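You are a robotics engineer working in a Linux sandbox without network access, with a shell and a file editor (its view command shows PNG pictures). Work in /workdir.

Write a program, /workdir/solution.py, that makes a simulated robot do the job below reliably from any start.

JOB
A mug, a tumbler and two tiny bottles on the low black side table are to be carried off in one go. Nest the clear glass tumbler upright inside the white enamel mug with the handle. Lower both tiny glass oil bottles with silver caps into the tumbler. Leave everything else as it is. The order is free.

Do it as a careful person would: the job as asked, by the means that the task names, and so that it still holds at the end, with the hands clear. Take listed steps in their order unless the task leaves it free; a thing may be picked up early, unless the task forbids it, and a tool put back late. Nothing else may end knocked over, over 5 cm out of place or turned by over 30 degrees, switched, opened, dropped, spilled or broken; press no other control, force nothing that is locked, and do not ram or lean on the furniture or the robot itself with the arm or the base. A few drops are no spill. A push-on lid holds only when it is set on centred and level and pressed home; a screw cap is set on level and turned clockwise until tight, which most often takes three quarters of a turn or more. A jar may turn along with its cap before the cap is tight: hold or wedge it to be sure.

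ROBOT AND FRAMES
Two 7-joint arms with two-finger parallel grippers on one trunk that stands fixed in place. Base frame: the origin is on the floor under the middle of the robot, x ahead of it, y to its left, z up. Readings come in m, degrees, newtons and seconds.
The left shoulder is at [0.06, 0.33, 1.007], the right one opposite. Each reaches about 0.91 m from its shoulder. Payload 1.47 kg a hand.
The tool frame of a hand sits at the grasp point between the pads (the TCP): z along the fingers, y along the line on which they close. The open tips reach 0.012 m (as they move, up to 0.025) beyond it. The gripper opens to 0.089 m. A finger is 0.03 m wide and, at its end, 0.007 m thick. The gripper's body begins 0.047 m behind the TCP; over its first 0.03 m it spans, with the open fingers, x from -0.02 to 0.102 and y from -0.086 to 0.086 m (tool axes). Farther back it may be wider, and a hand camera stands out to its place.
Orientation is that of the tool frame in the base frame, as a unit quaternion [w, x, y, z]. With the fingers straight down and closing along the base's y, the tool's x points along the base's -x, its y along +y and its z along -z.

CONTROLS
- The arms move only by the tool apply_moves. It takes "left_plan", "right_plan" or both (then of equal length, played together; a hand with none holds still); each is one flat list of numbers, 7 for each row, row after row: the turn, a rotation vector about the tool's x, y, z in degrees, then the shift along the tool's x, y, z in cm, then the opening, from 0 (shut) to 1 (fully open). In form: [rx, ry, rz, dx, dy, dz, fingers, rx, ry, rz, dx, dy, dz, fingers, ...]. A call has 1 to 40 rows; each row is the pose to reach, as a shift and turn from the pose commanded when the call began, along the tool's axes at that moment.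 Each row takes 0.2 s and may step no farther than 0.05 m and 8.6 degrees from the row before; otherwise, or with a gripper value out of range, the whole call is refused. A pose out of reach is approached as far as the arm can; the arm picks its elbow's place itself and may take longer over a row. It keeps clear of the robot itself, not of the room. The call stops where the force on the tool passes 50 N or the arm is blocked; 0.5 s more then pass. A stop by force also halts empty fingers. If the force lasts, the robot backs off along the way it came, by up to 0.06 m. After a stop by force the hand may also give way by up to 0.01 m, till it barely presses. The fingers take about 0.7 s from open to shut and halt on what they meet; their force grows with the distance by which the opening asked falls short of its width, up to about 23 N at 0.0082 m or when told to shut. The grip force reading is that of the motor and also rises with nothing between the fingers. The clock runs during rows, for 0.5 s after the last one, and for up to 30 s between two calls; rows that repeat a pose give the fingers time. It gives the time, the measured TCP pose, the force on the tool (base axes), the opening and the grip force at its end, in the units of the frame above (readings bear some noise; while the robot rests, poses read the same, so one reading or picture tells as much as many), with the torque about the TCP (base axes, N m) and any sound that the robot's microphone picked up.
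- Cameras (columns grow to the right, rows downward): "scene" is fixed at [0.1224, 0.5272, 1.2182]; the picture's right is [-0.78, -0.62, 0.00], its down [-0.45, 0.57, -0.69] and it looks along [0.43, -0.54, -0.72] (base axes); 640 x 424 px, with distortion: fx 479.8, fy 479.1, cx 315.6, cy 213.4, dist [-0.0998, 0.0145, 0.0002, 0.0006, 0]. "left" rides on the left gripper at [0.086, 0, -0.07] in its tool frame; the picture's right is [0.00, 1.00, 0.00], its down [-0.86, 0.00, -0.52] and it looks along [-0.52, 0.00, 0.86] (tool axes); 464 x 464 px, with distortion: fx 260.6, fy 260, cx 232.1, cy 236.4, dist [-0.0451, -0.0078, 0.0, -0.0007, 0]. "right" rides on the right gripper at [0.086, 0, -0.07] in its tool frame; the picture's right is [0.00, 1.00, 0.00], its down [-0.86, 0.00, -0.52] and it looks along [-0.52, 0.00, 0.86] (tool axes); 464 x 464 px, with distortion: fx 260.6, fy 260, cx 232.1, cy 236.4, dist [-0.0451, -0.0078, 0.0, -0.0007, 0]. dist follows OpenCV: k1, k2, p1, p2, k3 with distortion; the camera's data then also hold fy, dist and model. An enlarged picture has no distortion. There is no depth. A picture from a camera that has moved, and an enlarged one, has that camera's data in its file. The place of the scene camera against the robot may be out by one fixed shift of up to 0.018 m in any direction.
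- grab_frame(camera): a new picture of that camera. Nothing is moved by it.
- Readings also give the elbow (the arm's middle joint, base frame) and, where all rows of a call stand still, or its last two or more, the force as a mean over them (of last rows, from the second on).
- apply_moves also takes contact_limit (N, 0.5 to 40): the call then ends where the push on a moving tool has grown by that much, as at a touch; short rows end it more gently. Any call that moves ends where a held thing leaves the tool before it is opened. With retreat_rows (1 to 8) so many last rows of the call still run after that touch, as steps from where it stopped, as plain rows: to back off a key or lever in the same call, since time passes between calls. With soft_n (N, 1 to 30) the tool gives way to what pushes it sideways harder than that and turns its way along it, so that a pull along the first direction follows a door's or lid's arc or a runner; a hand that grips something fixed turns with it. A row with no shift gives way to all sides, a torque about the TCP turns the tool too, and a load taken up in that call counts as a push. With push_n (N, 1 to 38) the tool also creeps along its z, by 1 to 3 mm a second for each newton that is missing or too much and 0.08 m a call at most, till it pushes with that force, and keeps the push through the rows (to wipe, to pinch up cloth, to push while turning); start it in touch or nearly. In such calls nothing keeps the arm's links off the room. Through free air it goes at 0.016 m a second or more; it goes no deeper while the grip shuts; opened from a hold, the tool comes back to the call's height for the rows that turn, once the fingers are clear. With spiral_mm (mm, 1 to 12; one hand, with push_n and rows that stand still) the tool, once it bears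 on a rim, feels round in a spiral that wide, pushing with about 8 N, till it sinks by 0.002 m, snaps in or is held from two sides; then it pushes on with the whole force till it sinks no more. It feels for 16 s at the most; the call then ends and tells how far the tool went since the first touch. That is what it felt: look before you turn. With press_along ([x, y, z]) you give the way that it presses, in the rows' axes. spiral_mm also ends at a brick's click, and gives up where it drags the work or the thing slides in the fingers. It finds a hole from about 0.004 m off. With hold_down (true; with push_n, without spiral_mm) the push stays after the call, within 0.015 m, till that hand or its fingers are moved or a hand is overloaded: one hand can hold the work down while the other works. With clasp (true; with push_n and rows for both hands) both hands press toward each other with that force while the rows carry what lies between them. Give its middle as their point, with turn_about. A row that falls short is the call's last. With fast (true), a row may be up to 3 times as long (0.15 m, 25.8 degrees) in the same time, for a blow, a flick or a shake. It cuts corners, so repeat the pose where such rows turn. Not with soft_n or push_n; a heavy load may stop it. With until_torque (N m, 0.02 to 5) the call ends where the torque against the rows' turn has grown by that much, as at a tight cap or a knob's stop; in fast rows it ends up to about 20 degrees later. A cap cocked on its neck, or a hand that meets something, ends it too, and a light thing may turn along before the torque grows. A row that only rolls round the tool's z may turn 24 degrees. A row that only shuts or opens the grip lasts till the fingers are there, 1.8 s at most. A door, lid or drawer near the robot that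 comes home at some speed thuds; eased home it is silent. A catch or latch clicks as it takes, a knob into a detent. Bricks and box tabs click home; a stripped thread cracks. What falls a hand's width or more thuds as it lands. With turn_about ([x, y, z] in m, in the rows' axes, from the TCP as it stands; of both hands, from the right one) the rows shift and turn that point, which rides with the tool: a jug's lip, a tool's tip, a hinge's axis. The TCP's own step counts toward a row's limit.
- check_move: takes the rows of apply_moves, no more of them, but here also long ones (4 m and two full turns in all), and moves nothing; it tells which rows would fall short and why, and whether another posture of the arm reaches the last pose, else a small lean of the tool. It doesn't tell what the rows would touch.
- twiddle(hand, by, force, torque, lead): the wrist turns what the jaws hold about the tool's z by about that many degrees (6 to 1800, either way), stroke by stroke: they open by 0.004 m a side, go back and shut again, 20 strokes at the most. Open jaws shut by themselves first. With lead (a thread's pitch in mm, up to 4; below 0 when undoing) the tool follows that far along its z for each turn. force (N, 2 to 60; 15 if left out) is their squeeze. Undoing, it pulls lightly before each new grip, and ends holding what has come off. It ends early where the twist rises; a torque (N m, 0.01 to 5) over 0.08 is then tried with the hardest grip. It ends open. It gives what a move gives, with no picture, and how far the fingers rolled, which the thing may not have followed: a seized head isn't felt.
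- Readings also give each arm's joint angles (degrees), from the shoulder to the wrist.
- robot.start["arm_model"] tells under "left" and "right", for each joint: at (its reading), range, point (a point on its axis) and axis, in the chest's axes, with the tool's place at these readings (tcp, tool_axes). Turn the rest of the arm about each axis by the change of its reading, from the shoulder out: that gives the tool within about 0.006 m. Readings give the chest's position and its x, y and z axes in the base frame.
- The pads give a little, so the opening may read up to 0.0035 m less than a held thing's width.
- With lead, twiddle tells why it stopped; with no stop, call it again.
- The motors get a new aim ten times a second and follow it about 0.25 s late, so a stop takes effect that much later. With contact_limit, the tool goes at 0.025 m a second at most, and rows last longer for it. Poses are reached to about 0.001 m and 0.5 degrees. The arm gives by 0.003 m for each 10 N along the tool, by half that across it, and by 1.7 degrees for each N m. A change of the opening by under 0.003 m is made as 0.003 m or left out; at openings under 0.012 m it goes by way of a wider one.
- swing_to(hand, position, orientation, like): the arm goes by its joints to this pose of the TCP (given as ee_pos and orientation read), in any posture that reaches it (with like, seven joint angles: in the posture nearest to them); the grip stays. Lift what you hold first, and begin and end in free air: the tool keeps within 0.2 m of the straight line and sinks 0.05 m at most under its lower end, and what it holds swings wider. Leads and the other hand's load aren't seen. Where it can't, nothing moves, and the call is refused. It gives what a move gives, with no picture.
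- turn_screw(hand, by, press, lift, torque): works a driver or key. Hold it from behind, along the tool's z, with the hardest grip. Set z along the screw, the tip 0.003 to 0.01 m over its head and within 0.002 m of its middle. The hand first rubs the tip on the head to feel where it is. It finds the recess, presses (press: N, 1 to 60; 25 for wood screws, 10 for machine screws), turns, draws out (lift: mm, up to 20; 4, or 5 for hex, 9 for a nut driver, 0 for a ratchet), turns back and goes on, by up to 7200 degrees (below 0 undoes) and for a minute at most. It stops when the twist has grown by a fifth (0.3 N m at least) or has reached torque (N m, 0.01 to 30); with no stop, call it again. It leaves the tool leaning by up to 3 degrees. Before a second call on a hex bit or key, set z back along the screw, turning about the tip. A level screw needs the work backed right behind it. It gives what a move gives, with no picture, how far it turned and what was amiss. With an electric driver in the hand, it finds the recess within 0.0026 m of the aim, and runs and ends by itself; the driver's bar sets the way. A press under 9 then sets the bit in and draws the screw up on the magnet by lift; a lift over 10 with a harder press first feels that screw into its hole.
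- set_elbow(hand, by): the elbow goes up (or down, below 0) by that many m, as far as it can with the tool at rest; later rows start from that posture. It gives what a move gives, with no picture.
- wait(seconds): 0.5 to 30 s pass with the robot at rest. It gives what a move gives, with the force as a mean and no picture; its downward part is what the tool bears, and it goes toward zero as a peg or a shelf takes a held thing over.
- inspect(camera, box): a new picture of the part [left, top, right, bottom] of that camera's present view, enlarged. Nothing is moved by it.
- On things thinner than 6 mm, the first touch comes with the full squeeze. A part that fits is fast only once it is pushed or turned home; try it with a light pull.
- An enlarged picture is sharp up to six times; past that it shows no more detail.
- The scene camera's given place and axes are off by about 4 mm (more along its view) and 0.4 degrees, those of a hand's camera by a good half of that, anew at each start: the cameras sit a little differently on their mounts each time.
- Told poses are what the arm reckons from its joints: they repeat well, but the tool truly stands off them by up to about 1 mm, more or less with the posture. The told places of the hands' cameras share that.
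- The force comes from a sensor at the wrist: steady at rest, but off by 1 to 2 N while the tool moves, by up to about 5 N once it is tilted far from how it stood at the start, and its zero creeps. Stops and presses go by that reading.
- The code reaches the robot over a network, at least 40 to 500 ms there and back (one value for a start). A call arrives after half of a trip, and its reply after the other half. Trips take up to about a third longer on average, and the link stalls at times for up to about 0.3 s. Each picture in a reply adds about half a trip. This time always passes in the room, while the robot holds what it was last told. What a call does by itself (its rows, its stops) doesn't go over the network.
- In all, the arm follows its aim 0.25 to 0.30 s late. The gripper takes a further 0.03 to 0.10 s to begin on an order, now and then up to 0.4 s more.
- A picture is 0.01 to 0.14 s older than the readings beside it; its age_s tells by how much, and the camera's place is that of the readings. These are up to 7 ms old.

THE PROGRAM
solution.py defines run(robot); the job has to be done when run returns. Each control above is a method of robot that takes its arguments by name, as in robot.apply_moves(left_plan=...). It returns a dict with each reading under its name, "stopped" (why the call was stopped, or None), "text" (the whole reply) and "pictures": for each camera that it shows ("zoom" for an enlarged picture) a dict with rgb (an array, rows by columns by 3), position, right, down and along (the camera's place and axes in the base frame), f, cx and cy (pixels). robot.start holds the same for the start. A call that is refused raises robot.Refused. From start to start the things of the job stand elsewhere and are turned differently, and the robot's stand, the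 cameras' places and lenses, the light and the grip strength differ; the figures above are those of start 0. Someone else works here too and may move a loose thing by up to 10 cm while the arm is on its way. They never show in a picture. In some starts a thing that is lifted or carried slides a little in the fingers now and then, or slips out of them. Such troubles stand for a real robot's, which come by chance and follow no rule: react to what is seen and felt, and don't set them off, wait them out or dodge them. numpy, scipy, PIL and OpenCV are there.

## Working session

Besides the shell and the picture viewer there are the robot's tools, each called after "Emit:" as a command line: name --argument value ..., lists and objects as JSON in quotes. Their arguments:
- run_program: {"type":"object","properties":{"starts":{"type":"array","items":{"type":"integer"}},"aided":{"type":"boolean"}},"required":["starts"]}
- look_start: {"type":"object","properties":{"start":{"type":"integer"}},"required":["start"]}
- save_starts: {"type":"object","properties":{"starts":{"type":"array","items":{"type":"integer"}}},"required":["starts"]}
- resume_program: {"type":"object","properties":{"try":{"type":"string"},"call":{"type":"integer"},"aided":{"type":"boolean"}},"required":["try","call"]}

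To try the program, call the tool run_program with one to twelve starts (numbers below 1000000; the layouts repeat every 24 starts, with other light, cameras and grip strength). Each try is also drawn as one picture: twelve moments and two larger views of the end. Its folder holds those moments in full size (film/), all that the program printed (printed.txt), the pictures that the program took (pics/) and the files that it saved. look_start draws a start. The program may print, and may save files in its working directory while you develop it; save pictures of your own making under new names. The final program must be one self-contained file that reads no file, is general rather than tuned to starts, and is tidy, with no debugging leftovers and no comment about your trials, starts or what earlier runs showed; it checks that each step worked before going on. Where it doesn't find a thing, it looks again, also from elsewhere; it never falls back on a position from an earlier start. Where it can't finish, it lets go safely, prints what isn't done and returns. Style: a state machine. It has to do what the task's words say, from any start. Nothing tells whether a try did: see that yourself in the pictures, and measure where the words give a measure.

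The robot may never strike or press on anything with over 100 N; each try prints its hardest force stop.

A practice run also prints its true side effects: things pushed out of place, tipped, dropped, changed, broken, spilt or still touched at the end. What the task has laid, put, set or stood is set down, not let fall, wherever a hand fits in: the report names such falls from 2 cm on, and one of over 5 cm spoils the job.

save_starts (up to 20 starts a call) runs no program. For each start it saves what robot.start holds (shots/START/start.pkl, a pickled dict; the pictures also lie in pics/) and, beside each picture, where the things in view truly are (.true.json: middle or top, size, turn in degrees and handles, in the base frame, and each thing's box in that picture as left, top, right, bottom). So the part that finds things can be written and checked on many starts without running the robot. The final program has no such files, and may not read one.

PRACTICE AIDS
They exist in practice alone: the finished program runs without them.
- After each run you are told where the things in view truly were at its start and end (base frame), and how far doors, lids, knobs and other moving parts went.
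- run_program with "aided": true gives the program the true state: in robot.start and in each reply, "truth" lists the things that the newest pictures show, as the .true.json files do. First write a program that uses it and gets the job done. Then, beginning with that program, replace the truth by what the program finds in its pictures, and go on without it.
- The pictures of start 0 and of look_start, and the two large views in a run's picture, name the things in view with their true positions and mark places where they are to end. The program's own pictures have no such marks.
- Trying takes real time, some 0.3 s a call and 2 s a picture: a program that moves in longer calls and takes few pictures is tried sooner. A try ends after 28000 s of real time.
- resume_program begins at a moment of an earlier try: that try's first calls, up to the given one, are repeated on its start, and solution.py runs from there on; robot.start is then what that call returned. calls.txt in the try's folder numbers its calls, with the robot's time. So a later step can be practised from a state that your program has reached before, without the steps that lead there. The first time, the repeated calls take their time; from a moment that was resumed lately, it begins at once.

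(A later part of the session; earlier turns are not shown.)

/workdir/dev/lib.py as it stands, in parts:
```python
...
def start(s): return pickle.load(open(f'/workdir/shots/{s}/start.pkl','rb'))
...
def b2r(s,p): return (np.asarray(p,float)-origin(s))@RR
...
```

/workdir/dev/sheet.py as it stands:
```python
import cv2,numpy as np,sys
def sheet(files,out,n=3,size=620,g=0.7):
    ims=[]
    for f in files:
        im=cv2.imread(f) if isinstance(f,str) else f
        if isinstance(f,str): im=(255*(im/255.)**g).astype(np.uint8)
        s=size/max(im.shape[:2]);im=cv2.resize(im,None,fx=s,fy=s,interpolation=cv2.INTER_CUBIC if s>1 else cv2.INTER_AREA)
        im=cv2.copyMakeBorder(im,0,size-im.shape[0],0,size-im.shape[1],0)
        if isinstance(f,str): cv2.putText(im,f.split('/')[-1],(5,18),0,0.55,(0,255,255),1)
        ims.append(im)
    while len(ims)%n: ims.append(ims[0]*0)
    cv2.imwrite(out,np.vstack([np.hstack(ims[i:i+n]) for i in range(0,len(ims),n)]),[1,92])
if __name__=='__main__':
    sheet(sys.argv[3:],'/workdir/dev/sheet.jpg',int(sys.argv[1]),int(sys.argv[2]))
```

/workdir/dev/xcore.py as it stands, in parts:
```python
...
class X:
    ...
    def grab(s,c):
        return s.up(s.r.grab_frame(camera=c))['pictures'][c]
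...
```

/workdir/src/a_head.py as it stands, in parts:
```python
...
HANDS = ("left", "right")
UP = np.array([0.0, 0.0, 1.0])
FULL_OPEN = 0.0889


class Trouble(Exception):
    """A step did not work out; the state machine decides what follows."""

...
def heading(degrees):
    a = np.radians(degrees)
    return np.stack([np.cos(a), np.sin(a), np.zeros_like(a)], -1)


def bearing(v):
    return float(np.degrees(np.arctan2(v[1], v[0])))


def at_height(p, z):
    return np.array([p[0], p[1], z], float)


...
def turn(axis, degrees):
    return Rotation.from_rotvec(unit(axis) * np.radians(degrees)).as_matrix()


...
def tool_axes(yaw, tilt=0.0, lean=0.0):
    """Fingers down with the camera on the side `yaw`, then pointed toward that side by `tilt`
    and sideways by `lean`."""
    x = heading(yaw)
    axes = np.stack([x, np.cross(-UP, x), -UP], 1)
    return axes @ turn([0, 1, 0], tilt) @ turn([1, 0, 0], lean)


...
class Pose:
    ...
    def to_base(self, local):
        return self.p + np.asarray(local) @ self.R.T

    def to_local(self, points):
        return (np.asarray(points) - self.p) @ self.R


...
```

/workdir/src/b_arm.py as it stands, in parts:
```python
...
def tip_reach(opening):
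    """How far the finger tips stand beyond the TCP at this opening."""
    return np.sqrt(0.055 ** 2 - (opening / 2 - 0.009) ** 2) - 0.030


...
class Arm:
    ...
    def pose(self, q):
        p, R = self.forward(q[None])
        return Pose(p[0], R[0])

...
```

Emit:
resume_program --try "005_start13" --call 15 --aided true

```text
start 13: the program ran to its end; ended at 104 s after 33 calls; force stops 0; side effects: none; picture: runs/006_start13/film.png
truly, at the start (base frame, m): tumbler middle [0.482, 0.084, 0.496], turned 67.0 degrees; enamel mug middle [0.456, 0.294, 0.49], turned 135.0 degrees; small oil bottle middle [0.682, -0.117, 0.461], turned -135.0 degrees; small oil bottle middle [0.665, -0.078, 0.47], turned -135.0 degrees; mixer channel one fader middle [0.711, -0.24, 0.786], slid to 0.045 (shut 0.0, open 0.06); mixer channel one mute key middle [0.74, -0.212, 0.793], slid to -0.0 (shut 0.0, open 0.002); mixer channel one pan knob middle [0.759, -0.193, 0.81], turned to -0.0 degrees (shut -135.0, open 135.0); mixer channel one bass knob middle [0.782, -0.17, 0.82], turned to -0.0 degrees (shut -135.0, open 135.0); wire head massager middle [0.726, -0.04, 0.585], turned -135.0 degrees; mixer channel one mid knob middle [0.805, -0.146, 0.83], turned to -0.0 degrees (shut -135.0, open 135.0); hand cream tube middle [0.543, -0.018, 0.553], turned -75.0 degrees; mixer channel one treble knob middle [0.829, -0.123, 0.841], turned to -0.0 degrees (shut -135.0, open 135.0); floor lamp middle [0.276, 0.474, 0.904], turned -45.0 degrees; oil bottle cap middle [0.665, -0.078, 0.495], turned -135.0 degrees; oil bottle cap middle [0.682, -0.117, 0.475], turned -135.0 degrees; mixer channel one cue knob middle [0.852, -0.1, 0.851], turned to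 -135.0 degrees (shut -135.0, open 135.0)
truly, at the end (base frame, m): tumbler middle [0.468, 0.28, 0.518], turned 67.0 degrees; enamel mug middle [0.455, 0.289, 0.49], turned 144.0 degrees; small oil bottle middle [0.682, -0.117, 0.461], turned -135.0 degrees; small oil bottle middle [0.665, -0.078, 0.47], turned -135.0 degrees; memory stick middle [0.405, 0.163, 0.454], turned -25.0 degrees; bag of cashews middle [0.634, 0.314, 0.503]; handset cord middle [0.582, 0.197, 0.462]; drive case lid middle [0.64, 0.314, 0.485], turned to -0.0 degrees (shut 0.0, open 110.0); cable marker middle [0.389, 0.142, 0.452], turned -115.0 degrees; drive case middle [0.64, 0.315, 0.464], turned -42.0 degrees; phone line middle [0.603, 0.448, 0.446]; phone handset middle [0.693, 0.178, 0.586], turned -47.0 degrees; side table middle [0.597, 0.145, 0.225], turned -135.0 degrees; floor lamp middle [0.276, 0.474, 0.904], turned -45.0 degrees; hand cream tube middle [0.543, -0.018, 0.553], turned -75.0 degrees; desk phone middle [0.757, 0.138, 0.556], turned -47.0 degrees
truly, parts that move: mixer channel one fader slides from 0 (shut) to 60 (open) mm: 45 at the start, 45 to 45 on the way, 45 at the end; mixer channel one mute key slides from 0 (shut) to 2 (open) mm: -0 at the start, -0 to -0 on the way, -0 at the end; mixer channel one pan knob turns from -135 (shut) to 135 (open) degrees: -0 at the start, -0 to -0 on the way, -0 at the end; mixer channel one bass knob turns from -135 (shut) to 135 (open) degrees: -0 at the start, -0 to -0 on the way, -0 at the end; mixer channel one mid knob turns from -135 (shut) to 135 (open) degrees: -0 at the start, -0 to -0 on the way, -0 at the end; mixer channel one treble knob turns from -135 (shut) to 135 (open) degrees: -0 at the start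, -0 to -0 on the way, -0 at the end; mixer channel one cue knob turns from -135 (shut) to 135 (open) degrees: -135 at the start, -135 to -135 on the way, -135 at the end; desk phone four key slides from 0 (shut) to 2 (open) mm: -0 at the start, -0 to -0 on the way, -0 at the end
by as much as was asked; the commanded pose now lies on the row's line, as far along as the tool got q [6.7, 55.2, 0.6, 127.5, 10.2, -2.7, 97.2] F [-0.3, 0.1, 0.6] op 0.0156 0.1 clk 83.1 pics [] 9.8
w 0.016 off 0.012 tip depth 0.051290908339470066
    [('tumbler', [0.468, 0.28, 0.518], 1, [0.47, 0.565]), ('enamel mug', [0.455, 0.289, 0.49], 0, [0.45, 0.53])]
left go [0.4649 0.2918 0.575 ] err [-0.4  0.2  0.3] rot 0.41 stop None q [7.8, 47.9, -0.4, 131.7, 10.6, 0.7, 96.8] F [-0.1, 0.3, 0.2] op 0.0161 0.1 clk 84.7 pics [] 4.9
left go [0.467 0.28  0.595] err [-0.1 -0.1 -0.3] rot 0.24 stop None q [9.8, 44.3, -0.7, 133.2, 11.4, 2.4, 97.8] F [0.0, 0.5, 0.4] op 0.0239 0.1 clk 86.2 pics [] 2.3
left go [0.467 0.28  0.561] err [-0.4  0.  -0.3] rot 0.39 stop None q [9.0, 51.0, 0.2, 129.6, 12.0, -0.6, 97.6] F [-0.3, 0.1, 0.2] op 0.0239 0.0 clk 88.4 pics [] 3.4
left go [0.467 0.28  0.523] err [ 1.  -0.1 16.7] rot 0.24 stop stopped in row 23 (left hand): the force on the tool changed by as much as was asked; the commanded pose now lies on the row's line, as far along as the tool got q [8.7, 55.1, 0.5, 126.9, 11.9, -2.1, 96.9] F [-0.1, 0.5, 0.1] op 0.0237 0.0 clk 93.9 pics [] 10.9
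w 0.024 off 0 tip depth 0.050218120870983915
    [('tumbler', [0.468, 0.28, 0.518], 1, [0.47, 0.565]), ('enamel mug', [0.455, 0.289, 0.49], 0, [0.45, 0.53])]
left go [0.467 0.28  0.575] err [-1.2 -0.1 -0.3] rot 0.18 stop None q [9.5, 48.2, -0.2, 131.2, 12.5, 0.6, 96.7] F [0.0, 0.3, 0.2] op 0.0239 0.0 clk 95.5 pics [] 4.6
left go [0.4649 0.2918 0.595 ] err [0.1 0.2 0.5] rot 0.39 stop None q [8.3, 44.0, -0.7, 133.8, 12.5, 2.2, 95.7] F [0.0, 0.0, 0.2] op 0.0239 0.0 clk 96.4 pics [] 1.8
left go [0.4649 0.2918 0.561 ] err [ 0.2 -0.6 -0.5] rot 0.24 stop None q [7.6, 50.9, 0.2, 129.9, 12.6, -0.7, 94.9] F [-0.1, 0.2, 0.2] op 0.0239 0.0 clk 98.6 pics [] 3.6
left go [0.4649 0.2918 0.523 ] err [ 0.3 -0.1 23.3] rot 0.22 stop stopped in row 17 (left hand): the force on the tool changed by as much as was asked; the commanded pose now lies on the row's line, as far along as the tool got q [7.3, 53.7, 0.5, 128.3, 12.7, -1.9, 94.7] F [0.0, 0.2, 0.9] op 0.0239 0.1 clk 102.8 pics [] 6.2
w 0.024 off 0.012 tip depth 0.043618120870983865
    [('tumbler', [0.468, 0.28, 0.518], 1, [0.47, 0.565]), ('enamel mug', [0.455, 0.289, 0.49], 0, [0.45, 0.53])]
left go [0.4649 0.2918 0.575 ] err [-0.8  0.2 -0.2] rot 0.34 stop None q [8.0, 48.1, -0.1, 131.7, 13.4, 0.3, 94.8] F [-0.1, 0.2, 0.3] op 0.0239 0.1 clk 104.2 pics [] 4.0
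```

```bash
cd /workdir/runs; cd $(ls -d 0* | tail -1); pwd; sed 's/the force on the tool changed.*tool got//' printed.txt | cut -c1-260;  cd pics; python3 /workdir/dev/sheet.py 3 600 $(ls *.png | tail -3)
```

```text
/workdir/runs/006_start13
left go [0.4674 0.2822 0.598 ] err [-1.2  0.1  0.1] rot 0.25 stop None q [7.6, 43.5, -0.2, 133.7, 4.7, 3.0, 102.7] F [-1.1, 0.2, -2.1] op 0.0791 27.7 clk 32.0 pics [] 8.2
    [('tumbler', [0.468, 0.277, 0.554], 6, [0.502, 0.605]), ('enamel mug', [0.456, 0.284, 0.491], 1, [0.45, 0.532])]
[-0.01, -0.01, 0.0]
left go [0.4674 0.2822 0.592 ] err [ 0.7  0.6 -0.3] rot 0.25 stop None q [7.5, 44.8, -0.1, 132.7, 4.8, 2.6, 102.6] F [-0.8, 0.3, -2.6] op 0.0791 27.8 clk 34.2 pics [] 7.2
    [('tumbler', [0.47, 0.277, 0.548], 6, [0.496, 0.599]), ('enamel mug', [0.457, 0.285, 0.492], 3, [0.449, 0.535])]
[0.03, 0.08, -0.01]
left go [0.4674 0.2822 0.586 ] err [0.  0.  0.8] rot 0.57 stop None q [8.7, 45.8, -0.8, 132.4, 5.2, 1.8, 103.3] F [-2.1, 0.6, 0.0] op 0.0791 27.5 clk 36.2 pics [] 7.5
    [('tumbler', [0.469, 0.277, 0.542], 6, [0.491, 0.594]), ('enamel mug', [0.457, 0.285, 0.491], 2, [0.449, 0.533])]
[-0.01, 0.11, -0.02]
left go [0.4674 0.2822 0.58  ] err [-0.4 -0.4 -0.1] rot 0.43 stop None q [7.8, 47.2, -0.1, 132.0, 5.0, 0.7, 102.5] F [-1.1, 0.1, 0.2] op 0.0791 27.6 clk 38.4 pics [] 8.4
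    [('tumbler', [0.468, 0.277, 0.535], 5, [0.485, 0.586]), ('enamel mug', [0.457, 0.286, 0.49], 1, [0.45, 0.531])]
[-0.01, 0.11, -0.03]
left go [0.4674 0.2822 0.574 ] err [ 0.7 -0.3  0.1] rot 0.47 stop None q [6.9, 48.3, 0.5, 131.0, 5.2, 0.6, 102.3] F [-0.8, -0.8, 0.0] op 0.0791 27.2 clk 40.4 pics [] 9.0
    [('tumbler', [0.469, 0.279, 0.53], 3, [0.481, 0.579]), ('enamel mug', [0.457, 0.288, 0.49], 0, [0.45, 0.531])]
[-0.05, 0.06, -0.03]
left go [0.4674 0.2822 0.568 ] err [0.3 0.2 0.7] rot 0.29 stop None q [8.0, 49.4, -0.3, 130.6, 5.4, 0.0, 102.6] F [-0.9, 0.4, 1.8] op 0.0791 27.9 clk 42.5 pics [] 7.2
    [('tumbler', [0.468, 0.28, 0.524], 2, [0.476, 0.573]), ('enamel mug', [0.457, 0.289, 0.49], 0, [0.45, 0.53])]
[0.03, 0.04, -0.04]
left go [0.4674 0.2822 0.562 ] err [-0.5  0.2  0.5] rot 0.41 stop None q [8.0, 50.5, -0.2, 129.9, 5.3, -0.3, 102.3] F [-1.1, 0.1, 2.7] op 0.0791 27.8 clk 44.8 pics [] 10.5
    [('tumbler', [0.467, 0.28, 0.518], 2, [0.47, 0.566]), ('enamel mug', [0.455, 0.289, 0.49], 0, [0.45, 0.53])]
[0.02, 0.06, 0.0]
left go [0.4674 0.2822 0.556 ] err [-0.6  0.1  6.2] rot 0.24 stop stopped in row 5 (left hand):  q [7.5, 50.6, 0.2, 130.0, 5.4, -0.6, 102.0] F [-0.1, 0.9, -2.1] op 0.0791 27.7 clk 46.4 pics [] 7.8
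    [('tumbler', [0.467, 0.281, 0.518], 1, [0.471, 0.565]), ('enamel mug', [0.455, 0.29, 0.49], 0, [0.45, 0.53])]
[-0.11, 0.01, 0.0]
    [('tumbler', [0.467, 0.28, 0.518], 1, [0.471, 0.565]), ('enamel mug', [0.455, 0.29, 0.49], 0, [0.45, 0.53])]
left go [0.4668 0.2823 0.5622] err [ 0.4 -0.3  0.1] rot 0.16 stop None q [7.6, 50.6, 0.1, 129.9, 5.4, -0.5, 102.0] F [0.1, 0.2, 0.1] op 0.0883 0.1 clk 48.0 pics [] 4.3
left go [0.4674 0.2822 0.62  ] err [-0.2  0.4 -0.2] rot 0.32 stop None q [8.6, 39.3, -0.8, 135.6, 6.4, 5.1, 101.9] F [-0.1, 0.6, 0.2] op 0.0883 0.1 clk 50.0 pics [] 4.2
    [('tumbler', [0.467, 0.28, 0.518], 1, [0.47, 0.565]), ('enamel mug', [0.455, 0.289, 0.49], 0, [0.45, 0.53])]
zoom left [145, 136, 318, 309] {'position': array([0.4522, 0.3663, 0.6892]), 'right': array([ 9.838e-01,  1.796e-01, -9.000e-04]), 'down': array([ 0.1541, -0.8419,  0.5172]), 'along': array([ 0.0921, -0.5089, -0.8559]), 'f': 689.4, 'cx': 233.3, 'cy': 269.6, 'a
left go [0.467 0.28  0.595] err [-0.2 -0.3 -0.4] rot 0.38 stop None q [8.6, 44.2, -0.4, 133.1, 6.6, 2.9, 101.5] F [0.1, 0.4, 0.2] op 0.0161 0.0 clk 52.2 pics [] 2.8
left go [0.467 0.28  0.561] err [-0.1  0.5  0.7] rot 0.38 stop None q [7.8, 50.8, 0.4, 129.9, 7.2, -0.9, 101.1] F [0.0, 0.1, 0.3] op 0.0161 0.2 clk 54.4 pics [] 3.5
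left go [0.467 0.28  0.523] err [ 0.4  0.  12.2] rot 0.32 stop stopped in row 29 (left hand):  q [7.6, 56.0, 0.7, 126.7, 7.5, -3.0, 100.7] F [0.0, 0.2, 0.5] op 0.0156 0.0 clk 60.9 pics [] 13.6
w 0.016 off 0 tip depth 0.054790908339470014
    [('tumbler', [0.468, 0.28, 0.518], 1, [0.47, 0.565]), ('enamel mug', [0.455, 0.289, 0.49], 0, [0.45, 0.53])]
left go [0.467 0.28  0.575] err [-0.8 -0.6 -0.3] rot 0.24 stop None q [8.6, 48.1, -0.1, 131.2, 8.0, 0.9, 100.3] F [0.1, 0.3, 0.0] op 0.0161 0.0 clk 62.5 pics [] 5.0
left go [0.466  0.2859 0.595 ] err [ 0.2 -0.3  0.1] rot 0.54 stop None q [9.0, 44.1, -1.1, 133.4, 8.0, 2.6, 99.9] F [-0.1, -0.1, 0.4] op 0.0161 0.0 clk 63.8 pics [] 2.4
left go [0.466  0.2859 0.561 ] err [0.7 0.5 0. ] rot 0.34 stop None q [7.5, 50.8, 0.1, 129.7, 8.6, -0.4, 99.3] F [0.0, 0.5, 0.4] op 0.0161 0.0 clk 66.0 pics [] 3.8
left go [0.466  0.2859 0.523 ] err [ 0.3 -0.  13.4] rot 0.46 stop stopped in row 28 (left hand):  q [7.0, 55.7, 0.7, 127.1, 8.8, -3.1, 98.9] F [0.0, 0.1, 0.6] op 0.0161 0.1 clk 72.3 pics [] 12.1
w 0.016 off 0.006 tip depth 0.053590908339470035
    [('tumbler', [0.468, 0.28, 0.518], 1, [0.47, 0.565]), ('enamel mug', [0.455, 0.289, 0.49], 0, [0.45, 0.53])]
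left go [0.466  0.2859 0.575 ] err [-0.6  0.3  0. ] rot 0.24 stop None q [7.9, 48.0, -0.1, 131.6, 9.3, 0.6, 98.4] F [-0.1, 0.0, 0.3] op 0.0161 0.0 clk 73.9 pics [] 5.0
left go [0.4649 0.2918 0.595 ] err [ 0.5 -0.4 -0.1] rot 0.24 stop None q [7.6, 44.1, -0.5, 133.8, 9.3, 2.0, 97.8] F [0.3, 0.4, 0.3] op 0.0161 0.0 clk 75.1 pics [] 1.9
left go [0.4649 0.2918 0.561 ] err [-0.5  0.2 -0.2] rot 0.24 stop None q [6.9, 50.8, 0.3, 130.4, 9.7, -1.3, 97.2] F [-0.1, 0.4, -0.2] op 0.0161 0.1 clk 77.3 pics [] 3.4
left go [0.4649 0.2918 0.523 ] err [ 0.7  0.3 15.7] rot 0.39 stop stopped in row 25 (left hand):  q [6.7, 55.2, 0.6, 127.5, 10.2, -2.7, 97.2] F [-0.3, 0.1, 0.6] op 0.0156 0.1 clk 83.1 pics [] 9.8
w 0.016 off 0.012 tip depth 0.051290908339470066
    [('tumbler', [0.468, 0.28, 0.518], 1, [0.47, 0.565]), ('enamel mug', [0.455, 0.289, 0.49], 0, [0.45, 0.53])]
left go [0.4649 0.2918 0.575 ] err [-0.4  0.2  0.3] rot 0.41 stop None q [7.8, 47.9, -0.4, 131.7, 10.6, 0.7, 96.8] F [-0.1, 0.3, 0.2] op 0.0161 0.1 clk 84.7 pics [] 4.9
left go [0.467 0.28  0.595] err [-0.1 -0.1 -0.3] rot 0.24 stop None q [9.8, 44.3, -0.7, 133.2, 11.4, 2.4, 97.8] F [0.0, 0.5, 0.4] op 0.0239 0.1 clk 86.2 pics [] 2.3
left go [0.467 0.28  0.561] err [-0.4  0.  -0.3] rot 0.39 stop None q [9.0, 51.0, 0.2, 129.6, 12.0, -0.6, 97.6] F [-0.3, 0.1, 0.2] op 0.0239 0.0 clk 88.4 pics [] 3.4
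left go [0.467 0.28  0.523] err [ 1.  -0.1 16.7] rot 0.24 stop stopped in row 23 (left hand):  q [8.7, 55.1, 0.5, 126.9, 11.9, -2.1, 96.9] F [-0.1, 0.5, 0.1] op 0.0237 0.0 clk 93.9 pics [] 10.9
w 0.024 off 0 tip depth 0.050218120870983915
    [('tumbler', [0.468, 0.28, 0.518], 1, [0.47, 0.565]), ('enamel mug', [0.455, 0.289, 0.49], 0, [0.45, 0.53])]
left go [0.467 0.28  0.575] err [-1.2 -0.1 -0.3] rot 0.18 stop None q [9.5, 48.2, -0.2, 131.2, 12.5, 0.6, 96.7] F [0.0, 0.3, 0.2] op 0.0239 0.0 clk 95.5 pics [] 4.6
left go [0.4649 0.2918 0.595 ] err [0.1 0.2 0.5] rot 0.39 stop None q [8.3, 44.0, -0.7, 133.8, 12.5, 2.2, 95.7] F [0.0, 0.0, 0.2] op 0.0239 0.0 clk 96.4 pics [] 1.8
left go [0.4649 0.2918 0.561 ] err [ 0.2 -0.6 -0.5] rot 0.24 stop None q [7.6, 50.9, 0.2, 129.9, 12.6, -0.7, 94.9] F [-0.1, 0.2, 0.2] op 0.0239 0.0 clk 98.6 pics [] 3.6
left go [0.4649 0.2918 0.523 ] err [ 0.3 -0.1 23.3] rot 0.22 stop stopped in row 17 (left hand):  q [7.3, 53.7, 0.5, 128.3, 12.7, -1.9, 94.7] F [0.0, 0.2, 0.9] op 0.0239 0.1 clk 102.8 pics [] 6.2
w 0.024 off 0.012 tip depth 0.043618120870983865
    [('tumbler', [0.468, 0.28, 0.518], 1, [0.47, 0.565]), ('enamel mug', [0.455, 0.289, 0.49], 0, [0.45, 0.53])]
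left go [0.4649 0.2918 0.575 ] err [-0.8  0.2 -0.2] rot 0.34 stop None q [8.0, 48.1, -0.1, 131.7, 13.4, 0.3, 94.8] F [-0.1, 0.2, 0.3] op 0.0239 0.1 clk 104.2 pics [] 4.0
```

View /workdir/dev/sheet.jpg

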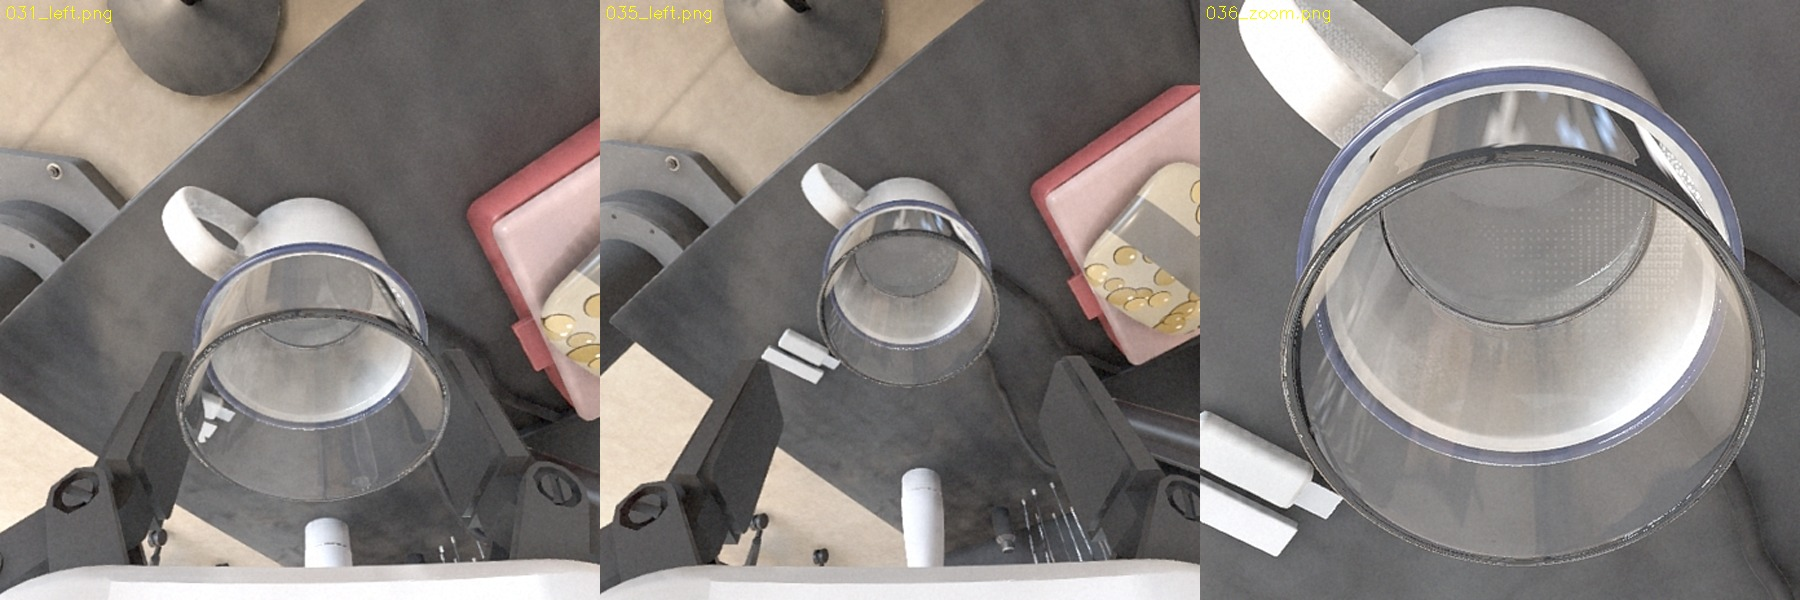

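```bash
cd /workdir/dev; cat > e4.py <<'E'
def run(robot):
    import io,contextlib
    x=X(robot);d=robot.start;x.open['left']=0
    def go(*a,**k):
        with contextlib.redirect_stdout(io.StringIO()): return x.go(*a,**k)
    def get(n): return [t for t in x.st['truth'] if t['name']==n][0]
    def body():
        m=get('enamel mug');return at_height(m['centre'],0)-0.016*heading(m['yaw'])
    def rep(tag):
        t=get('tumbler');m=get('enamel mug')
        print(tag,x.pose('left')[0].round(4),'F',x.st['left_contact_force'],'T',x.st['left_torque'],'tum',t['centre'],t['tilt'],t['yaw'],'mug',body()[:2].round(4),m['tilt'],m['yaw'])
    R=tool_axes(100)
    O=np.array([0.4674,0.2822,0])
    o=O+0.002*U
    go('left',o+[0,0,0.62],R,step=0.004);go('left',o+[0,0,0.62],R)
    for z in np.arange(0.612,0.54,-0.004):
        r=go('left',o+[0,0,z],R,step=0.002,hold=1);rep('down')
        if x.st['left_contact_force'][2]>12: break
    x.grab('left')
    p=x.pose('left')[0]
    for a in (8,16,8,0,-8,-16):
        go('left',p,tool_axes(100+a),hold=1);rep('twist')
    go('left',p+[0,0,0.01],R,step=0.002);rep('up')
    go('left',p+[0,0,0.02],R,step=0.002);rep('up')
E
cat ../src/a_head.py ../src/b_arm.py xcore.py e4.py > ../solution.py
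```

```text
(no output)
```

Emit:
resume_program --try "005_start13" --call 14 --aided true

```text
start 13: the program ran to its end; ended at 67 s after 26 calls; force stops 0; side effects: used mug was pushed out of place; glass is still touched; picture: runs/007_start13/film.png
truly, at the start (base frame, m): tumbler middle [0.482, 0.084, 0.496], turned 67.0 degrees; enamel mug middle [0.456, 0.294, 0.49], turned 135.0 degrees; small oil bottle middle [0.682, -0.117, 0.461], turned -135.0 degrees; small oil bottle middle [0.665, -0.078, 0.47], turned -135.0 degrees; mixer channel one fader middle [0.711, -0.24, 0.786], slid to 0.045 (shut 0.0, open 0.06); mixer channel one mute key middle [0.74, -0.212, 0.793], slid to -0.0 (shut 0.0, open 0.002); mixer channel one pan knob middle [0.759, -0.193, 0.81], turned to -0.0 degrees (shut -135.0, open 135.0); mixer channel one bass knob middle [0.782, -0.17, 0.82], turned to -0.0 degrees (shut -135.0, open 135.0); wire head massager middle [0.726, -0.04, 0.585], turned -135.0 degrees; mixer channel one mid knob middle [0.805, -0.146, 0.83], turned to -0.0 degrees (shut -135.0, open 135.0); hand cream tube middle [0.543, -0.018, 0.553], turned -75.0 degrees; mixer channel one treble knob middle [0.829, -0.123, 0.841], turned to -0.0 degrees (shut -135.0, open 135.0); floor lamp middle [0.276, 0.474, 0.904], turned -45.0 degrees; oil bottle cap middle [0.665, -0.078, 0.495], turned -135.0 degrees; oil bottle cap middle [0.682, -0.117, 0.475], turned -135.0 degrees; mixer channel one cue knob middle [0.852, -0.1, 0.851], turned to -135.0 degrees (shut -135.0, open 135.0)
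truly, at the end (base frame, m): tumbler middle [0.47, 0.279, 0.538], turned 68.0 degrees; enamel mug middle [0.458, 0.288, 0.511], turned 145.0 degrees; small oil bottle middle [0.682, -0.117, 0.461], turned -135.0 degrees; small oil bottle middle [0.665, -0.078, 0.47], turned -135.0 degrees; memory stick middle [0.405, 0.163, 0.454], turned -25.0 degrees; handset cord middle [0.582, 0.194, 0.462]; bag of cashews middle [0.634, 0.314, 0.503]; drive case lid middle [0.64, 0.314, 0.485], turned to -0.0 degrees (shut 0.0, open 110.0); cable marker middle [0.389, 0.142, 0.452], turned -115.0 degrees; drive case middle [0.64, 0.315, 0.464], turned -42.0 degrees; phone line middle [0.603, 0.448, 0.446]; side table middle [0.597, 0.145, 0.225], turned -135.0 degrees; hand cream tube middle [0.543, -0.018, 0.553], turned -75.0 degrees; floor lamp middle [0.276, 0.474, 0.904], turned -45.0 degrees; desk phone middle [0.757, 0.138, 0.556], turned -47.0 degrees; hand cream cap middle [0.543, -0.018, 0.462], turned -75.0 degrees
truly, parts that move: mixer channel one fader slides from 0 (shut) to 60 (open) mm: 45 at the start, 45 to 45 on the way, 45 at the end; mixer channel one mute key slides from 0 (shut) to 2 (open) mm: -0 at the start, -0 to -0 on the way, -0 at the end; mixer channel one pan knob turns from -135 (shut) to 135 (open) degrees: -0 at the start, -0 to -0 on the way, -0 at the end; mixer channel one bass knob turns from -135 (shut) to 135 (open) degrees: -0 at the start, -0 to -0 on the way, -0 at the end; mixer channel one mid knob turns from -135 (shut) to 135 (open) degrees: -0 at the start, -0 to -0 on the way, -0 at the end; mixer channel one treble knob turns from -135 (shut) to 135 (open) degrees: -0 at the start, -0 to -0 on the way, -0 at the end; mixer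 channel one cue knob turns from -135 (shut) to 135 (open) degrees: -135 at the start, -135 to -135 on the way, -135 at the end; desk phone four key slides from 0 (shut) to 2 (open) mm: -0 at the start, -0 to -0 on the way, -0 at the end
] 5 67.0 mug [0.4698 0.2724] 3 143.0
down [0.4686 0.2809 0.5949] F [-0.6, 0.3, -2.3] T [0.01, 0.05, 0.0] tum [0.47, 0.276, 0.551] 5 66.0 mug [0.4688 0.2724] 2 143.0
down [0.4686 0.2806 0.592 ] F [-0.6, 0.7, -2.3] T [-0.05, 0.12, 0.0] tum [0.47, 0.276, 0.548] 6 67.0 mug [0.4688 0.2724] 3 143.0
down [0.4681 0.2811 0.5883] F [-1.0, 0.3, -2.1] T [0.0, 0.08, -0.02] tum [0.469, 0.276, 0.544] 6 67.0 mug [0.4688 0.2724] 3 143.0
down [0.4688 0.281  0.5845] F [-1.9, 0.7, 0.0] T [0.05, 0.23, -0.01] tum [0.47, 0.276, 0.54] 5 66.0 mug [0.4698 0.2734] 3 143.0
down [0.469  0.2803 0.5798] F [-2.5, 0.6, 0.2] T [0.03, 0.19, -0.01] tum [0.47, 0.276, 0.535] 4 67.0 mug [0.4699 0.2746] 2 144.0
down [0.4688 0.2807 0.5754] F [-1.2, 0.1, -2.0] T [-0.03, 0.11, -0.02] tum [0.47, 0.278, 0.531] 3 67.0 mug [0.4709 0.2766] 1 144.0
down [0.4691 0.2814 0.5723] F [-0.6, 0.4, -2.3] T [-0.02, 0.12, 0.0] tum [0.47, 0.278, 0.528] 3 67.0 mug [0.4699 0.2776] 1 144.0
down [0.4685 0.2804 0.5679] F [-0.5, 0.3, -2.5] T [0.02, 0.11, 0.0] tum [0.469, 0.278, 0.523] 2 67.0 mug [0.4699 0.2776] 0 144.0
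down [0.4694 0.281  0.5643] F [-0.5, 0.1, -1.2] T [-0.01, 0.07, -0.01] tum [0.47, 0.279, 0.52] 2 67.0 mug [0.4699 0.2776] 1 144.0
down [0.469  0.28   0.5625] F [-1.9, -0.1, 4.9] T [-0.01, 0.09, -0.04] tum [0.47, 0.278, 0.518] 2 67.0 mug [0.4709 0.2776] 0 144.0
down [0.4697 0.2801 0.5608] F [-4.2, -0.9, 16.0] T [-0.11, 0.06, -0.08] tum [0.47, 0.279, 0.517] 1 67.0 mug [0.4709 0.2776] 0 144.0
twist [0.4722 0.2808 0.5602] F [-1.2, 0.4, 14.0] T [-0.1, 0.09, -0.15] tum [0.473, 0.279, 0.517] 1 75.0 mug [0.4741 0.2785] 0 152.0
twist [0.4712 0.2803 0.5603] F [0.8, 0.2, 9.9] T [0.07, -0.21, -0.07] tum [0.472, 0.279, 0.517] 1 83.0 mug [0.473  0.2785] 0 160.0
twist [0.4688 0.281  0.5599] F [0.5, 1.0, 9.3] T [0.01, -0.09, 0.11] tum [0.469, 0.28, 0.517] 1 76.0 mug [0.4703 0.2787] 0 153.0
twist [0.4685 0.2799 0.5599] F [0.3, 0.5, 7.3] T [-0.02, -0.04, 0.09] tum [0.469, 0.279, 0.517] 1 67.0 mug [0.4699 0.2776] 0 144.0
twist [0.4692 0.2813 0.5599] F [0.0, 1.6, 5.4] T [0.05, -0.15, 0.05] tum [0.469, 0.28, 0.517] 1 60.0 mug [0.4697 0.2791] 0 137.0
twist [0.4699 0.2808 0.5599] F [0.1, 2.3, 4.2] T [-0.02, -0.16, 0.05] tum [0.47, 0.279, 0.517] 1 52.0 mug [0.4701 0.2786] 0 129.0
up [0.4674 0.2776 0.5676] F [-0.1, -0.1, -4.0] T [0.0, -0.02, 0.0] tum [0.467, 0.276, 0.525] 1 67.0 mug [0.4679 0.2756] 1 144.0
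up [0.4694 0.2808 0.5807] F [0.1, 0.4, -3.8] T [-0.07, 0.01, -0.01] tum [0.47, 0.28, 0.538] 0 68.0 mug [0.4701 0.2788] 0 145.0
```

```bash
cd /workdir/runs; cd $(ls -d 0* | tail -1); pwd; cut -c1-260 printed.txt
```

```text
/workdir/runs/007_start13
down [0.4687 0.281  0.6122] F [0.2, 0.4, -2.2] T [-0.06, 0.03, 0.0] tum [0.469, 0.281, 0.567] 0 67.0 mug [0.4673 0.2827] 0 135.0
down [0.4684 0.2812 0.6082] F [-0.2, 0.2, -2.3] T [-0.02, -0.01, 0.0] tum [0.468, 0.28, 0.563] 0 66.0 mug [0.4673 0.2817] 0 135.0
down [0.4692 0.2809 0.6049] F [0.3, 0.9, -0.7] T [-0.11, 0.01, 0.01] tum [0.47, 0.28, 0.56] 1 67.0 mug [0.4701 0.2805] 0 134.0
down [0.4695 0.2806 0.6   ] F [-0.5, 0.5, -2.4] T [-0.01, 0.06, -0.01] tum [0.471, 0.276, 0.555] 5 67.0 mug [0.4698 0.2724] 3 143.0
down [0.4686 0.2809 0.5949] F [-0.6, 0.3, -2.3] T [0.01, 0.05, 0.0] tum [0.47, 0.276, 0.551] 5 66.0 mug [0.4688 0.2724] 2 143.0
down [0.4686 0.2806 0.592 ] F [-0.6, 0.7, -2.3] T [-0.05, 0.12, 0.0] tum [0.47, 0.276, 0.548] 6 67.0 mug [0.4688 0.2724] 3 143.0
down [0.4681 0.2811 0.5883] F [-1.0, 0.3, -2.1] T [0.0, 0.08, -0.02] tum [0.469, 0.276, 0.544] 6 67.0 mug [0.4688 0.2724] 3 143.0
down [0.4688 0.281  0.5845] F [-1.9, 0.7, 0.0] T [0.05, 0.23, -0.01] tum [0.47, 0.276, 0.54] 5 66.0 mug [0.4698 0.2734] 3 143.0
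down [0.469  0.2803 0.5798] F [-2.5, 0.6, 0.2] T [0.03, 0.19, -0.01] tum [0.47, 0.276, 0.535] 4 67.0 mug [0.4699 0.2746] 2 144.0
down [0.4688 0.2807 0.5754] F [-1.2, 0.1, -2.0] T [-0.03, 0.11, -0.02] tum [0.47, 0.278, 0.531] 3 67.0 mug [0.4709 0.2766] 1 144.0
down [0.4691 0.2814 0.5723] F [-0.6, 0.4, -2.3] T [-0.02, 0.12, 0.0] tum [0.47, 0.278, 0.528] 3 67.0 mug [0.4699 0.2776] 1 144.0
down [0.4685 0.2804 0.5679] F [-0.5, 0.3, -2.5] T [0.02, 0.11, 0.0] tum [0.469, 0.278, 0.523] 2 67.0 mug [0.4699 0.2776] 0 144.0
down [0.4694 0.281  0.5643] F [-0.5, 0.1, -1.2] T [-0.01, 0.07, -0.01] tum [0.47, 0.279, 0.52] 2 67.0 mug [0.4699 0.2776] 1 144.0
down [0.469  0.28   0.5625] F [-1.9, -0.1, 4.9] T [-0.01, 0.09, -0.04] tum [0.47, 0.278, 0.518] 2 67.0 mug [0.4709 0.2776] 0 144.0
down [0.4697 0.2801 0.5608] F [-4.2, -0.9, 16.0] T [-0.11, 0.06, -0.08] tum [0.47, 0.279, 0.517] 1 67.0 mug [0.4709 0.2776] 0 144.0
twist [0.4722 0.2808 0.5602] F [-1.2, 0.4, 14.0] T [-0.1, 0.09, -0.15] tum [0.473, 0.279, 0.517] 1 75.0 mug [0.4741 0.2785] 0 152.0
twist [0.4712 0.2803 0.5603] F [0.8, 0.2, 9.9] T [0.07, -0.21, -0.07] tum [0.472, 0.279, 0.517] 1 83.0 mug [0.473  0.2785] 0 160.0
twist [0.4688 0.281  0.5599] F [0.5, 1.0, 9.3] T [0.01, -0.09, 0.11] tum [0.469, 0.28, 0.517] 1 76.0 mug [0.4703 0.2787] 0 153.0
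twist [0.4685 0.2799 0.5599] F [0.3, 0.5, 7.3] T [-0.02, -0.04, 0.09] tum [0.469, 0.279, 0.517] 1 67.0 mug [0.4699 0.2776] 0 144.0
twist [0.4692 0.2813 0.5599] F [0.0, 1.6, 5.4] T [0.05, -0.15, 0.05] tum [0.469, 0.28, 0.517] 1 60.0 mug [0.4697 0.2791] 0 137.0
twist [0.4699 0.2808 0.5599] F [0.1, 2.3, 4.2] T [-0.02, -0.16, 0.05] tum [0.47, 0.279, 0.517] 1 52.0 mug [0.4701 0.2786] 0 129.0
up [0.4674 0.2776 0.5676] F [-0.1, -0.1, -4.0] T [0.0, -0.02, 0.0] tum [0.467, 0.276, 0.525] 1 67.0 mug [0.4679 0.2756] 1 144.0
up [0.4694 0.2808 0.5807] F [0.1, 0.4, -3.8] T [-0.07, 0.01, -0.01] tum [0.47, 0.28, 0.538] 0 68.0 mug [0.4701 0.2788] 0 145.0
```

```bash
cd /workdir/src; cat > c_view.py <<'E'
# ---------------------------------------------------------------- pictures

class View:
    """One picture with its camera. A hand camera's mounting error is taken from `mount`."""

    def __init__(self, picture, mount=None, tool=None, opening=FULL_OPEN):
        self.rgb = np.asarray(picture["rgb"], np.float32)
        axes = np.stack([picture["right"], picture["down"], picture["along"]], 1)
        self.told = Pose(np.array(picture["position"], float), Rotation.from_matrix(axes).as_matrix())
        self.focal = np.array([picture["f"], picture.get("fy", picture["f"])])
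        self.centre = np.array([picture["cx"], picture["cy"]])
        self.dist = np.array(picture.get("dist", np.zeros(5)), float)
        self.mount = np.zeros(6) if mount is None else mount
        self.tool, self.opening = tool, opening
        self.light = np.log(self.rgb.mean(2) + 12.0)
        self.visible = self._not_behind_gripper()

    @property
    def camera(self):
        return mounted(self.told, self.mount)

    def pixels(self, points):
        local = self.camera.to_local(points)
        depth = np.maximum(local[..., 2], 1e-3)
        x, y = local[..., 0] / depth, local[..., 1] / depth
        k1, k2, p1, p2, _ = self.dist
        r = np.minimum(x * x + y * y, 2.5)
        gain = 1 + k1 * r + k2 * r * r
        bent = [x * gain + 2 * p1 * x * y + p2 * (r + 2 * x * x),
                y * gain + p1 * (r + 2 * y * y) + 2 * p2 * x * y]
        return np.stack(bent, -1) * self.focal + self.centre

    def pixel_size(self, point):
        """The length that one pixel covers at this point."""
        return self.camera.to_local(point)[2] / self.focal[0]

    def _not_behind_gripper(self):
        mask = np.ones(self.light.shape, np.uint8)
        if self.tool is not None:
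            tip, half = tip_reach(self.opening) + 0.002, self.opening / 2
            parts = [[(x, y, z) for x in (-0.024, 0.026) for y in (-0.06, 0.06) for z in (-0.046, -0.08)]]
            for side in (-1, 1):
                outline = [(half - 0.002, tip), (half + 0.010, tip), (half + 0.012, tip - 0.035),
                           (half - 0.002, tip - 0.06)]
                joint = [(half, tip - 0.036), (half + 0.018, tip - 0.036), (half + 0.042, tip - 0.066),
                         (half, tip - 0.066)]
                parts += [[(x, side * y, z) for x in (-0.018, 0.018) for y, z in shape]
                          for shape in (outline, joint)]
            for part in parts:
                corners = np.clip(self.pixels(self.tool.to_base(part)), -4000, 4000).astype(np.int32)
                cv2.fillConvexPoly(mask, cv2.convexHull(corners), 0)
        return mask.astype(np.float32)

    def sample(self, points, image=None):
        """The picture's values at a grid of points, and where those are in sight."""
        px = np.clip(self.pixels(points), -50, 5000).astype(np.float32)
        values = cv2.remap(self.light if image is None else image, px[..., 0], px[..., 1],
                           cv2.INTER_LINEAR, borderMode=cv2.BORDER_REPLICATE)
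        seen = cv2.remap(self.visible, px[..., 0], px[..., 1], cv2.INTER_LINEAR, borderValue=0)
        return values, seen > 0.99


def mounted(camera, mount):
    """The camera's pose after a small shift and turn in its own axes."""
    return Pose(camera.to_base(mount[:3]), camera.R @ Rotation.from_rotvec(mount[3:]).as_matrix())


class Patch:
    """A level grid of points; pictures are resampled on it, so level circles look round."""

    def __init__(self, frame, low, high, cell):
        self.frame, self.low, self.cell = frame, np.array(low, float), cell
        u, v = np.meshgrid(*(np.arange(a, b + cell / 2, cell) for a, b in zip(low, high)))
        self.flat = frame.to_base(np.stack([u, v, np.zeros_like(u)], -1))

    @classmethod
    def around(cls, point, half, cell):
        return cls(Pose(at_height(point, 0), np.eye(3)), (-half, -half), (half, half), cell)

    def at(self, z):
        return self.flat + z * UP

    def peaks(self, score, apart, count):
        """The best local maxima of a map on this grid, as (value, point)."""
        size = 2 * int(apart / self.cell) + 1
        rows, columns = np.nonzero(score >= ndimage.maximum_filter(score, size))
        order = np.argsort(-score[rows, columns])[:count]
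        return [(float(score[rows[k], columns[k]]), self.flat[rows[k], columns[k]].copy()) for k in order]


def gradient(image, blur):
    smooth = cv2.GaussianBlur(image, (0, 0), blur)
    return cv2.Sobel(smooth, cv2.CV_32F, 1, 0) / 8, cv2.Sobel(smooth, cv2.CV_32F, 0, 1) / 8


E
cat > d_table.py <<'E'
# ---------------------------------------------------------------- finding the table

def table_outline():
    """Points on the table's three free edges with their outward normals, in the table's frame."""
    width, depth = TABLE_SIZE
    along, across = np.linspace(0.01, 0.99, 28), np.linspace(0.01, 0.5, 14)
    points = ([(width * k, 0) for k in along] + [(0, depth * k) for k in along]
              + [(width * k, depth) for k in across])
    normals = [(0, -1)] * len(along) + [(-1, 0)] * len(along) + [(0, 1)] * len(across)
    return np.array(points, float), np.array(normals, float)


def edge_evidence(patch, views, blur):
    """Per view: how strongly each cell is a step from dark to light, along x and y, and how dark it is."""
    maps = []
    for view in views:
        light, seen = view.sample(patch.at(TABLE_TOP), cv2.GaussianBlur(view.light, (0, 0), 1.0))
        if seen.sum() < 100:
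            continue
        seen = ndimage.binary_erosion(seen, iterations=2)
        dark = np.clip(1 - (light - np.percentile(light[seen], 20) - 0.25) / 0.3, -1, 1)
        gx, gy = gradient(np.minimum(light, np.percentile(light[seen], 20) + 1.1), blur)
        weight = (1.0 if view.tool is not None else 0.4) * seen / (np.hypot(gx, gy) + 0.12 / blur)
        maps.append((gx * weight, gy * weight, dark * seen))
    return [np.sum(layer, 0).astype(np.float32) for layer in zip(*maps)]


def find_table(views):
    """The frame of the table (origin under its front left corner, x along its front) and a score."""
    points, normals = table_outline()
    inside = np.array([(u, v) for u in np.linspace(0.03, 0.52, 8) for v in np.linspace(0.03, 0.22, 4)])
    base = Pose(np.zeros(3), np.eye(3))

    def scores(patch, maps, places, yaw):
        R = turn(UP, yaw)[:2, :2]

        def read(layer, offsets):
            cells = ((places[:, None] + offsets @ R.T - patch.low) / patch.cell).astype(np.float32)
            return cv2.remap(layer, cells[..., 0], cells[..., 1], cv2.INTER_LINEAR)

        outward = normals @ R.T
        edges = read(maps[0], points) * outward[:, 0] + read(maps[1], points) * outward[:, 1]
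        return edges.mean(1) + 0.15 * read(maps[2], inside).mean(1)

    def best(patch, maps, xs, ys, yaws):
        places = np.stack(np.meshgrid(xs, ys), -1).reshape(-1, 2)
        table = np.array([scores(patch, maps, places, yaw) for yaw in yaws])
        i, j = np.unravel_index(table.argmax(), table.shape)
        return places[j], yaws[i], float(table[i, j])

    patch = Patch(base, (-0.1, -0.9), (1.3, 0.9), 0.008)
    place, yaw, _ = best(patch, edge_evidence(patch, views, 1.5), np.arange(0, 0.9, 0.015),
                         np.arange(-0.7, 0.8, 0.015), np.arange(-180, 30, 3.0))
    patch = Patch(base, (-0.1, -0.9), (1.3, 0.9), 0.002)
    maps = edge_evidence(patch, views, 2.0)
    for span, twist in ((0.024, 4.0), (0.005, 0.8)):
        steps = np.linspace(-1, 1, 17)
        place, yaw, score = best(patch, maps, place[0] + span * steps, place[1] + span * steps,
                                 yaw + twist * steps)
    return Pose(at_height(place, 0), turn(UP, yaw)), score


E
python3 - <<'E'
p='/workdir/src/a_head.py';s=open(p).read()
s=s.replace('''FULL_OPEN = 0.0889
''','''FULL_OPEN = 0.0889

TABLE_TOP = 0.45
TABLE_SIZE = (0.55, 0.50)
''')
open(p,'w').write(s)
E
cd ../dev; cat >> lib.py <<'E'
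import glob
def load_src(g,upto='zz'):
    for f in sorted(glob.glob('/workdir/src/*.py')):
        if f.split('/')[-1][0]<=upto: exec(compile(open(f).read(),f,'exec'),g)
E
cat > t6.py <<'E'
from lib import *
import time,os
load_src(globals(),'d')
def toolpose(d,h):
    q=d[h+'_orientation'];return Pose(np.array(d[h+'_ee_pos']),Rot.from_quat(q[1:]+q[:1]).as_matrix())
for s in sorted(map(int,os.listdir('../shots'))):
    d=start(s);t=time.time()
    views=[View(d['pictures'][h],None,toolpose(d,h)) for h in HANDS]+[View(d['pictures']['scene'])]
    T,sc=find_table(views)
    print(s,b2r(s,T.p).round(4),b2r(s,T.to_base([0.55,0.13,0])).round(4),round(bearing(T.R[:,0]),2),round(sc,2),round(time.time()-t,1))
    if s==0: cv2.imwrite('t.png',np.hstack([v.rgb[...,::-1]*(0.5+0.5*v.visible[...,None])+60*(1-v.visible[...,None])*[0,0,1] for v in views[:2]]))
E
python3 t6.py
```

```text
0 [-0.0793 -0.2635  0.    ] [ 0.4695 -0.1287  0.    ] -44.5 0.87 2.7
1 [-0.091  -0.2536  0.    ] [ 0.4601 -0.1284  0.    ] -45.5 0.93 2.1
2 [ 0.1472 -0.2567  0.    ] [ 0.7109 -0.2163  0.    ] -54.2 0.77 2.1
3 [ 0.0753 -0.2406  0.    ] [ 0.6169 -0.0791  0.    ] -41.7 0.68 2.3
4 [-0.0883 -0.2621  0.    ] [ 0.4628 -0.1369  0.    ] -45.5 0.72 2.0
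5 [ 0.1285 -0.2465  0.    ] [ 0.6931 -0.2199  0.    ] -55.6 0.77 2.0
6 [0.1928 0.2059 0.    ] [ 0.4555 -0.2945  0.    ] -120.6 0.62 2.5
7 [-0.0848 -0.2605  0.    ] [ 0.4643 -0.1266  0.    ] -44.6 0.81 2.8
8 [-0.0884 -0.2604  0.    ] [ 0.4623 -0.1333  0.    ] -45.3 0.87 2.4
9 [-0.1    -0.2376  0.    ] [ 0.4558 -0.1356  0.    ] -47.9 0.67 2.2
10 [ 0.0635 -0.1815  0.    ] [ 0.6275 -0.217   0.    ] -61.9 0.75 2.2
11 [0.1811 0.267  0.    ] [ 0.4359 -0.2375  0.    ] -121.5 0.58 2.2
12 [ 0.1179 -0.2461  0.    ] [ 0.682  -0.2107  0.    ] -54.7 0.79 2.3
13 [-0.0925 -0.2655  0.    ] [ 0.4586 -0.1403  0.    ] -45.5 0.78 2.6
14 [0.1868 0.2616 0.    ] [ 0.4121 -0.2567  0.    ] -124.8 0.69 2.3
15 [ 0.1347 -0.2453  0.    ] [ 0.6986 -0.2088  0.    ] -54.6 0.74 2.6
16 [ 0.1357 -0.2485  0.    ] [ 0.6998 -0.214   0.    ] -54.8 0.75 2.6
17 [-0.0831 -0.2591  0.    ] [ 0.4658 -0.1243  0.    ] -44.5 0.82 2.9
18 [-0.0098 -0.1184  0.    ] [ 0.5481 -0.2088  0.    ] -67.5 0.68 2.9
19 [ 0.1248 -0.2482  0.    ] [ 0.689  -0.2147  0.    ] -54.9 0.68 3.0
20 [0.0875 0.0378 0.    ] [ 0.5861 -0.2284  0.    ] -86.4 0.67 3.1
21 [-0.0845 -0.2568  0.    ] [ 0.4664 -0.1306  0.    ] -45.4 0.79 2.8
22 [ 0.1468 -0.2597  0.    ] [ 0.7105 -0.2183  0.    ] -54.1 0.7 2.9
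23 [-0.0894 -0.2721  0.    ] [ 0.4617 -0.1469  0.    ] -45.5 0.86 2.4
24 [-0.0849 -0.2664  0.    ] [ 0.4642 -0.1325  0.    ] -44.6 0.9 2.5
25 [ 0.0015 -0.1109  0.    ] [ 0.5545 -0.2275  0.    ] -70.2 0.62 2.5
26 [-0.0789 -0.2713  0.    ] [ 0.4692 -0.1337  0.    ] -44.2 0.8 2.5
27 [ 0.0196 -0.0569  0.    ] [ 0.5486 -0.2558  0.    ] -78.9 0.57 2.5[ WARN:0@3.910] global loadsave.cpp:1063 imwrite_ Unsupported depth image for selected encoder is fallbacked to CV_8U.
```

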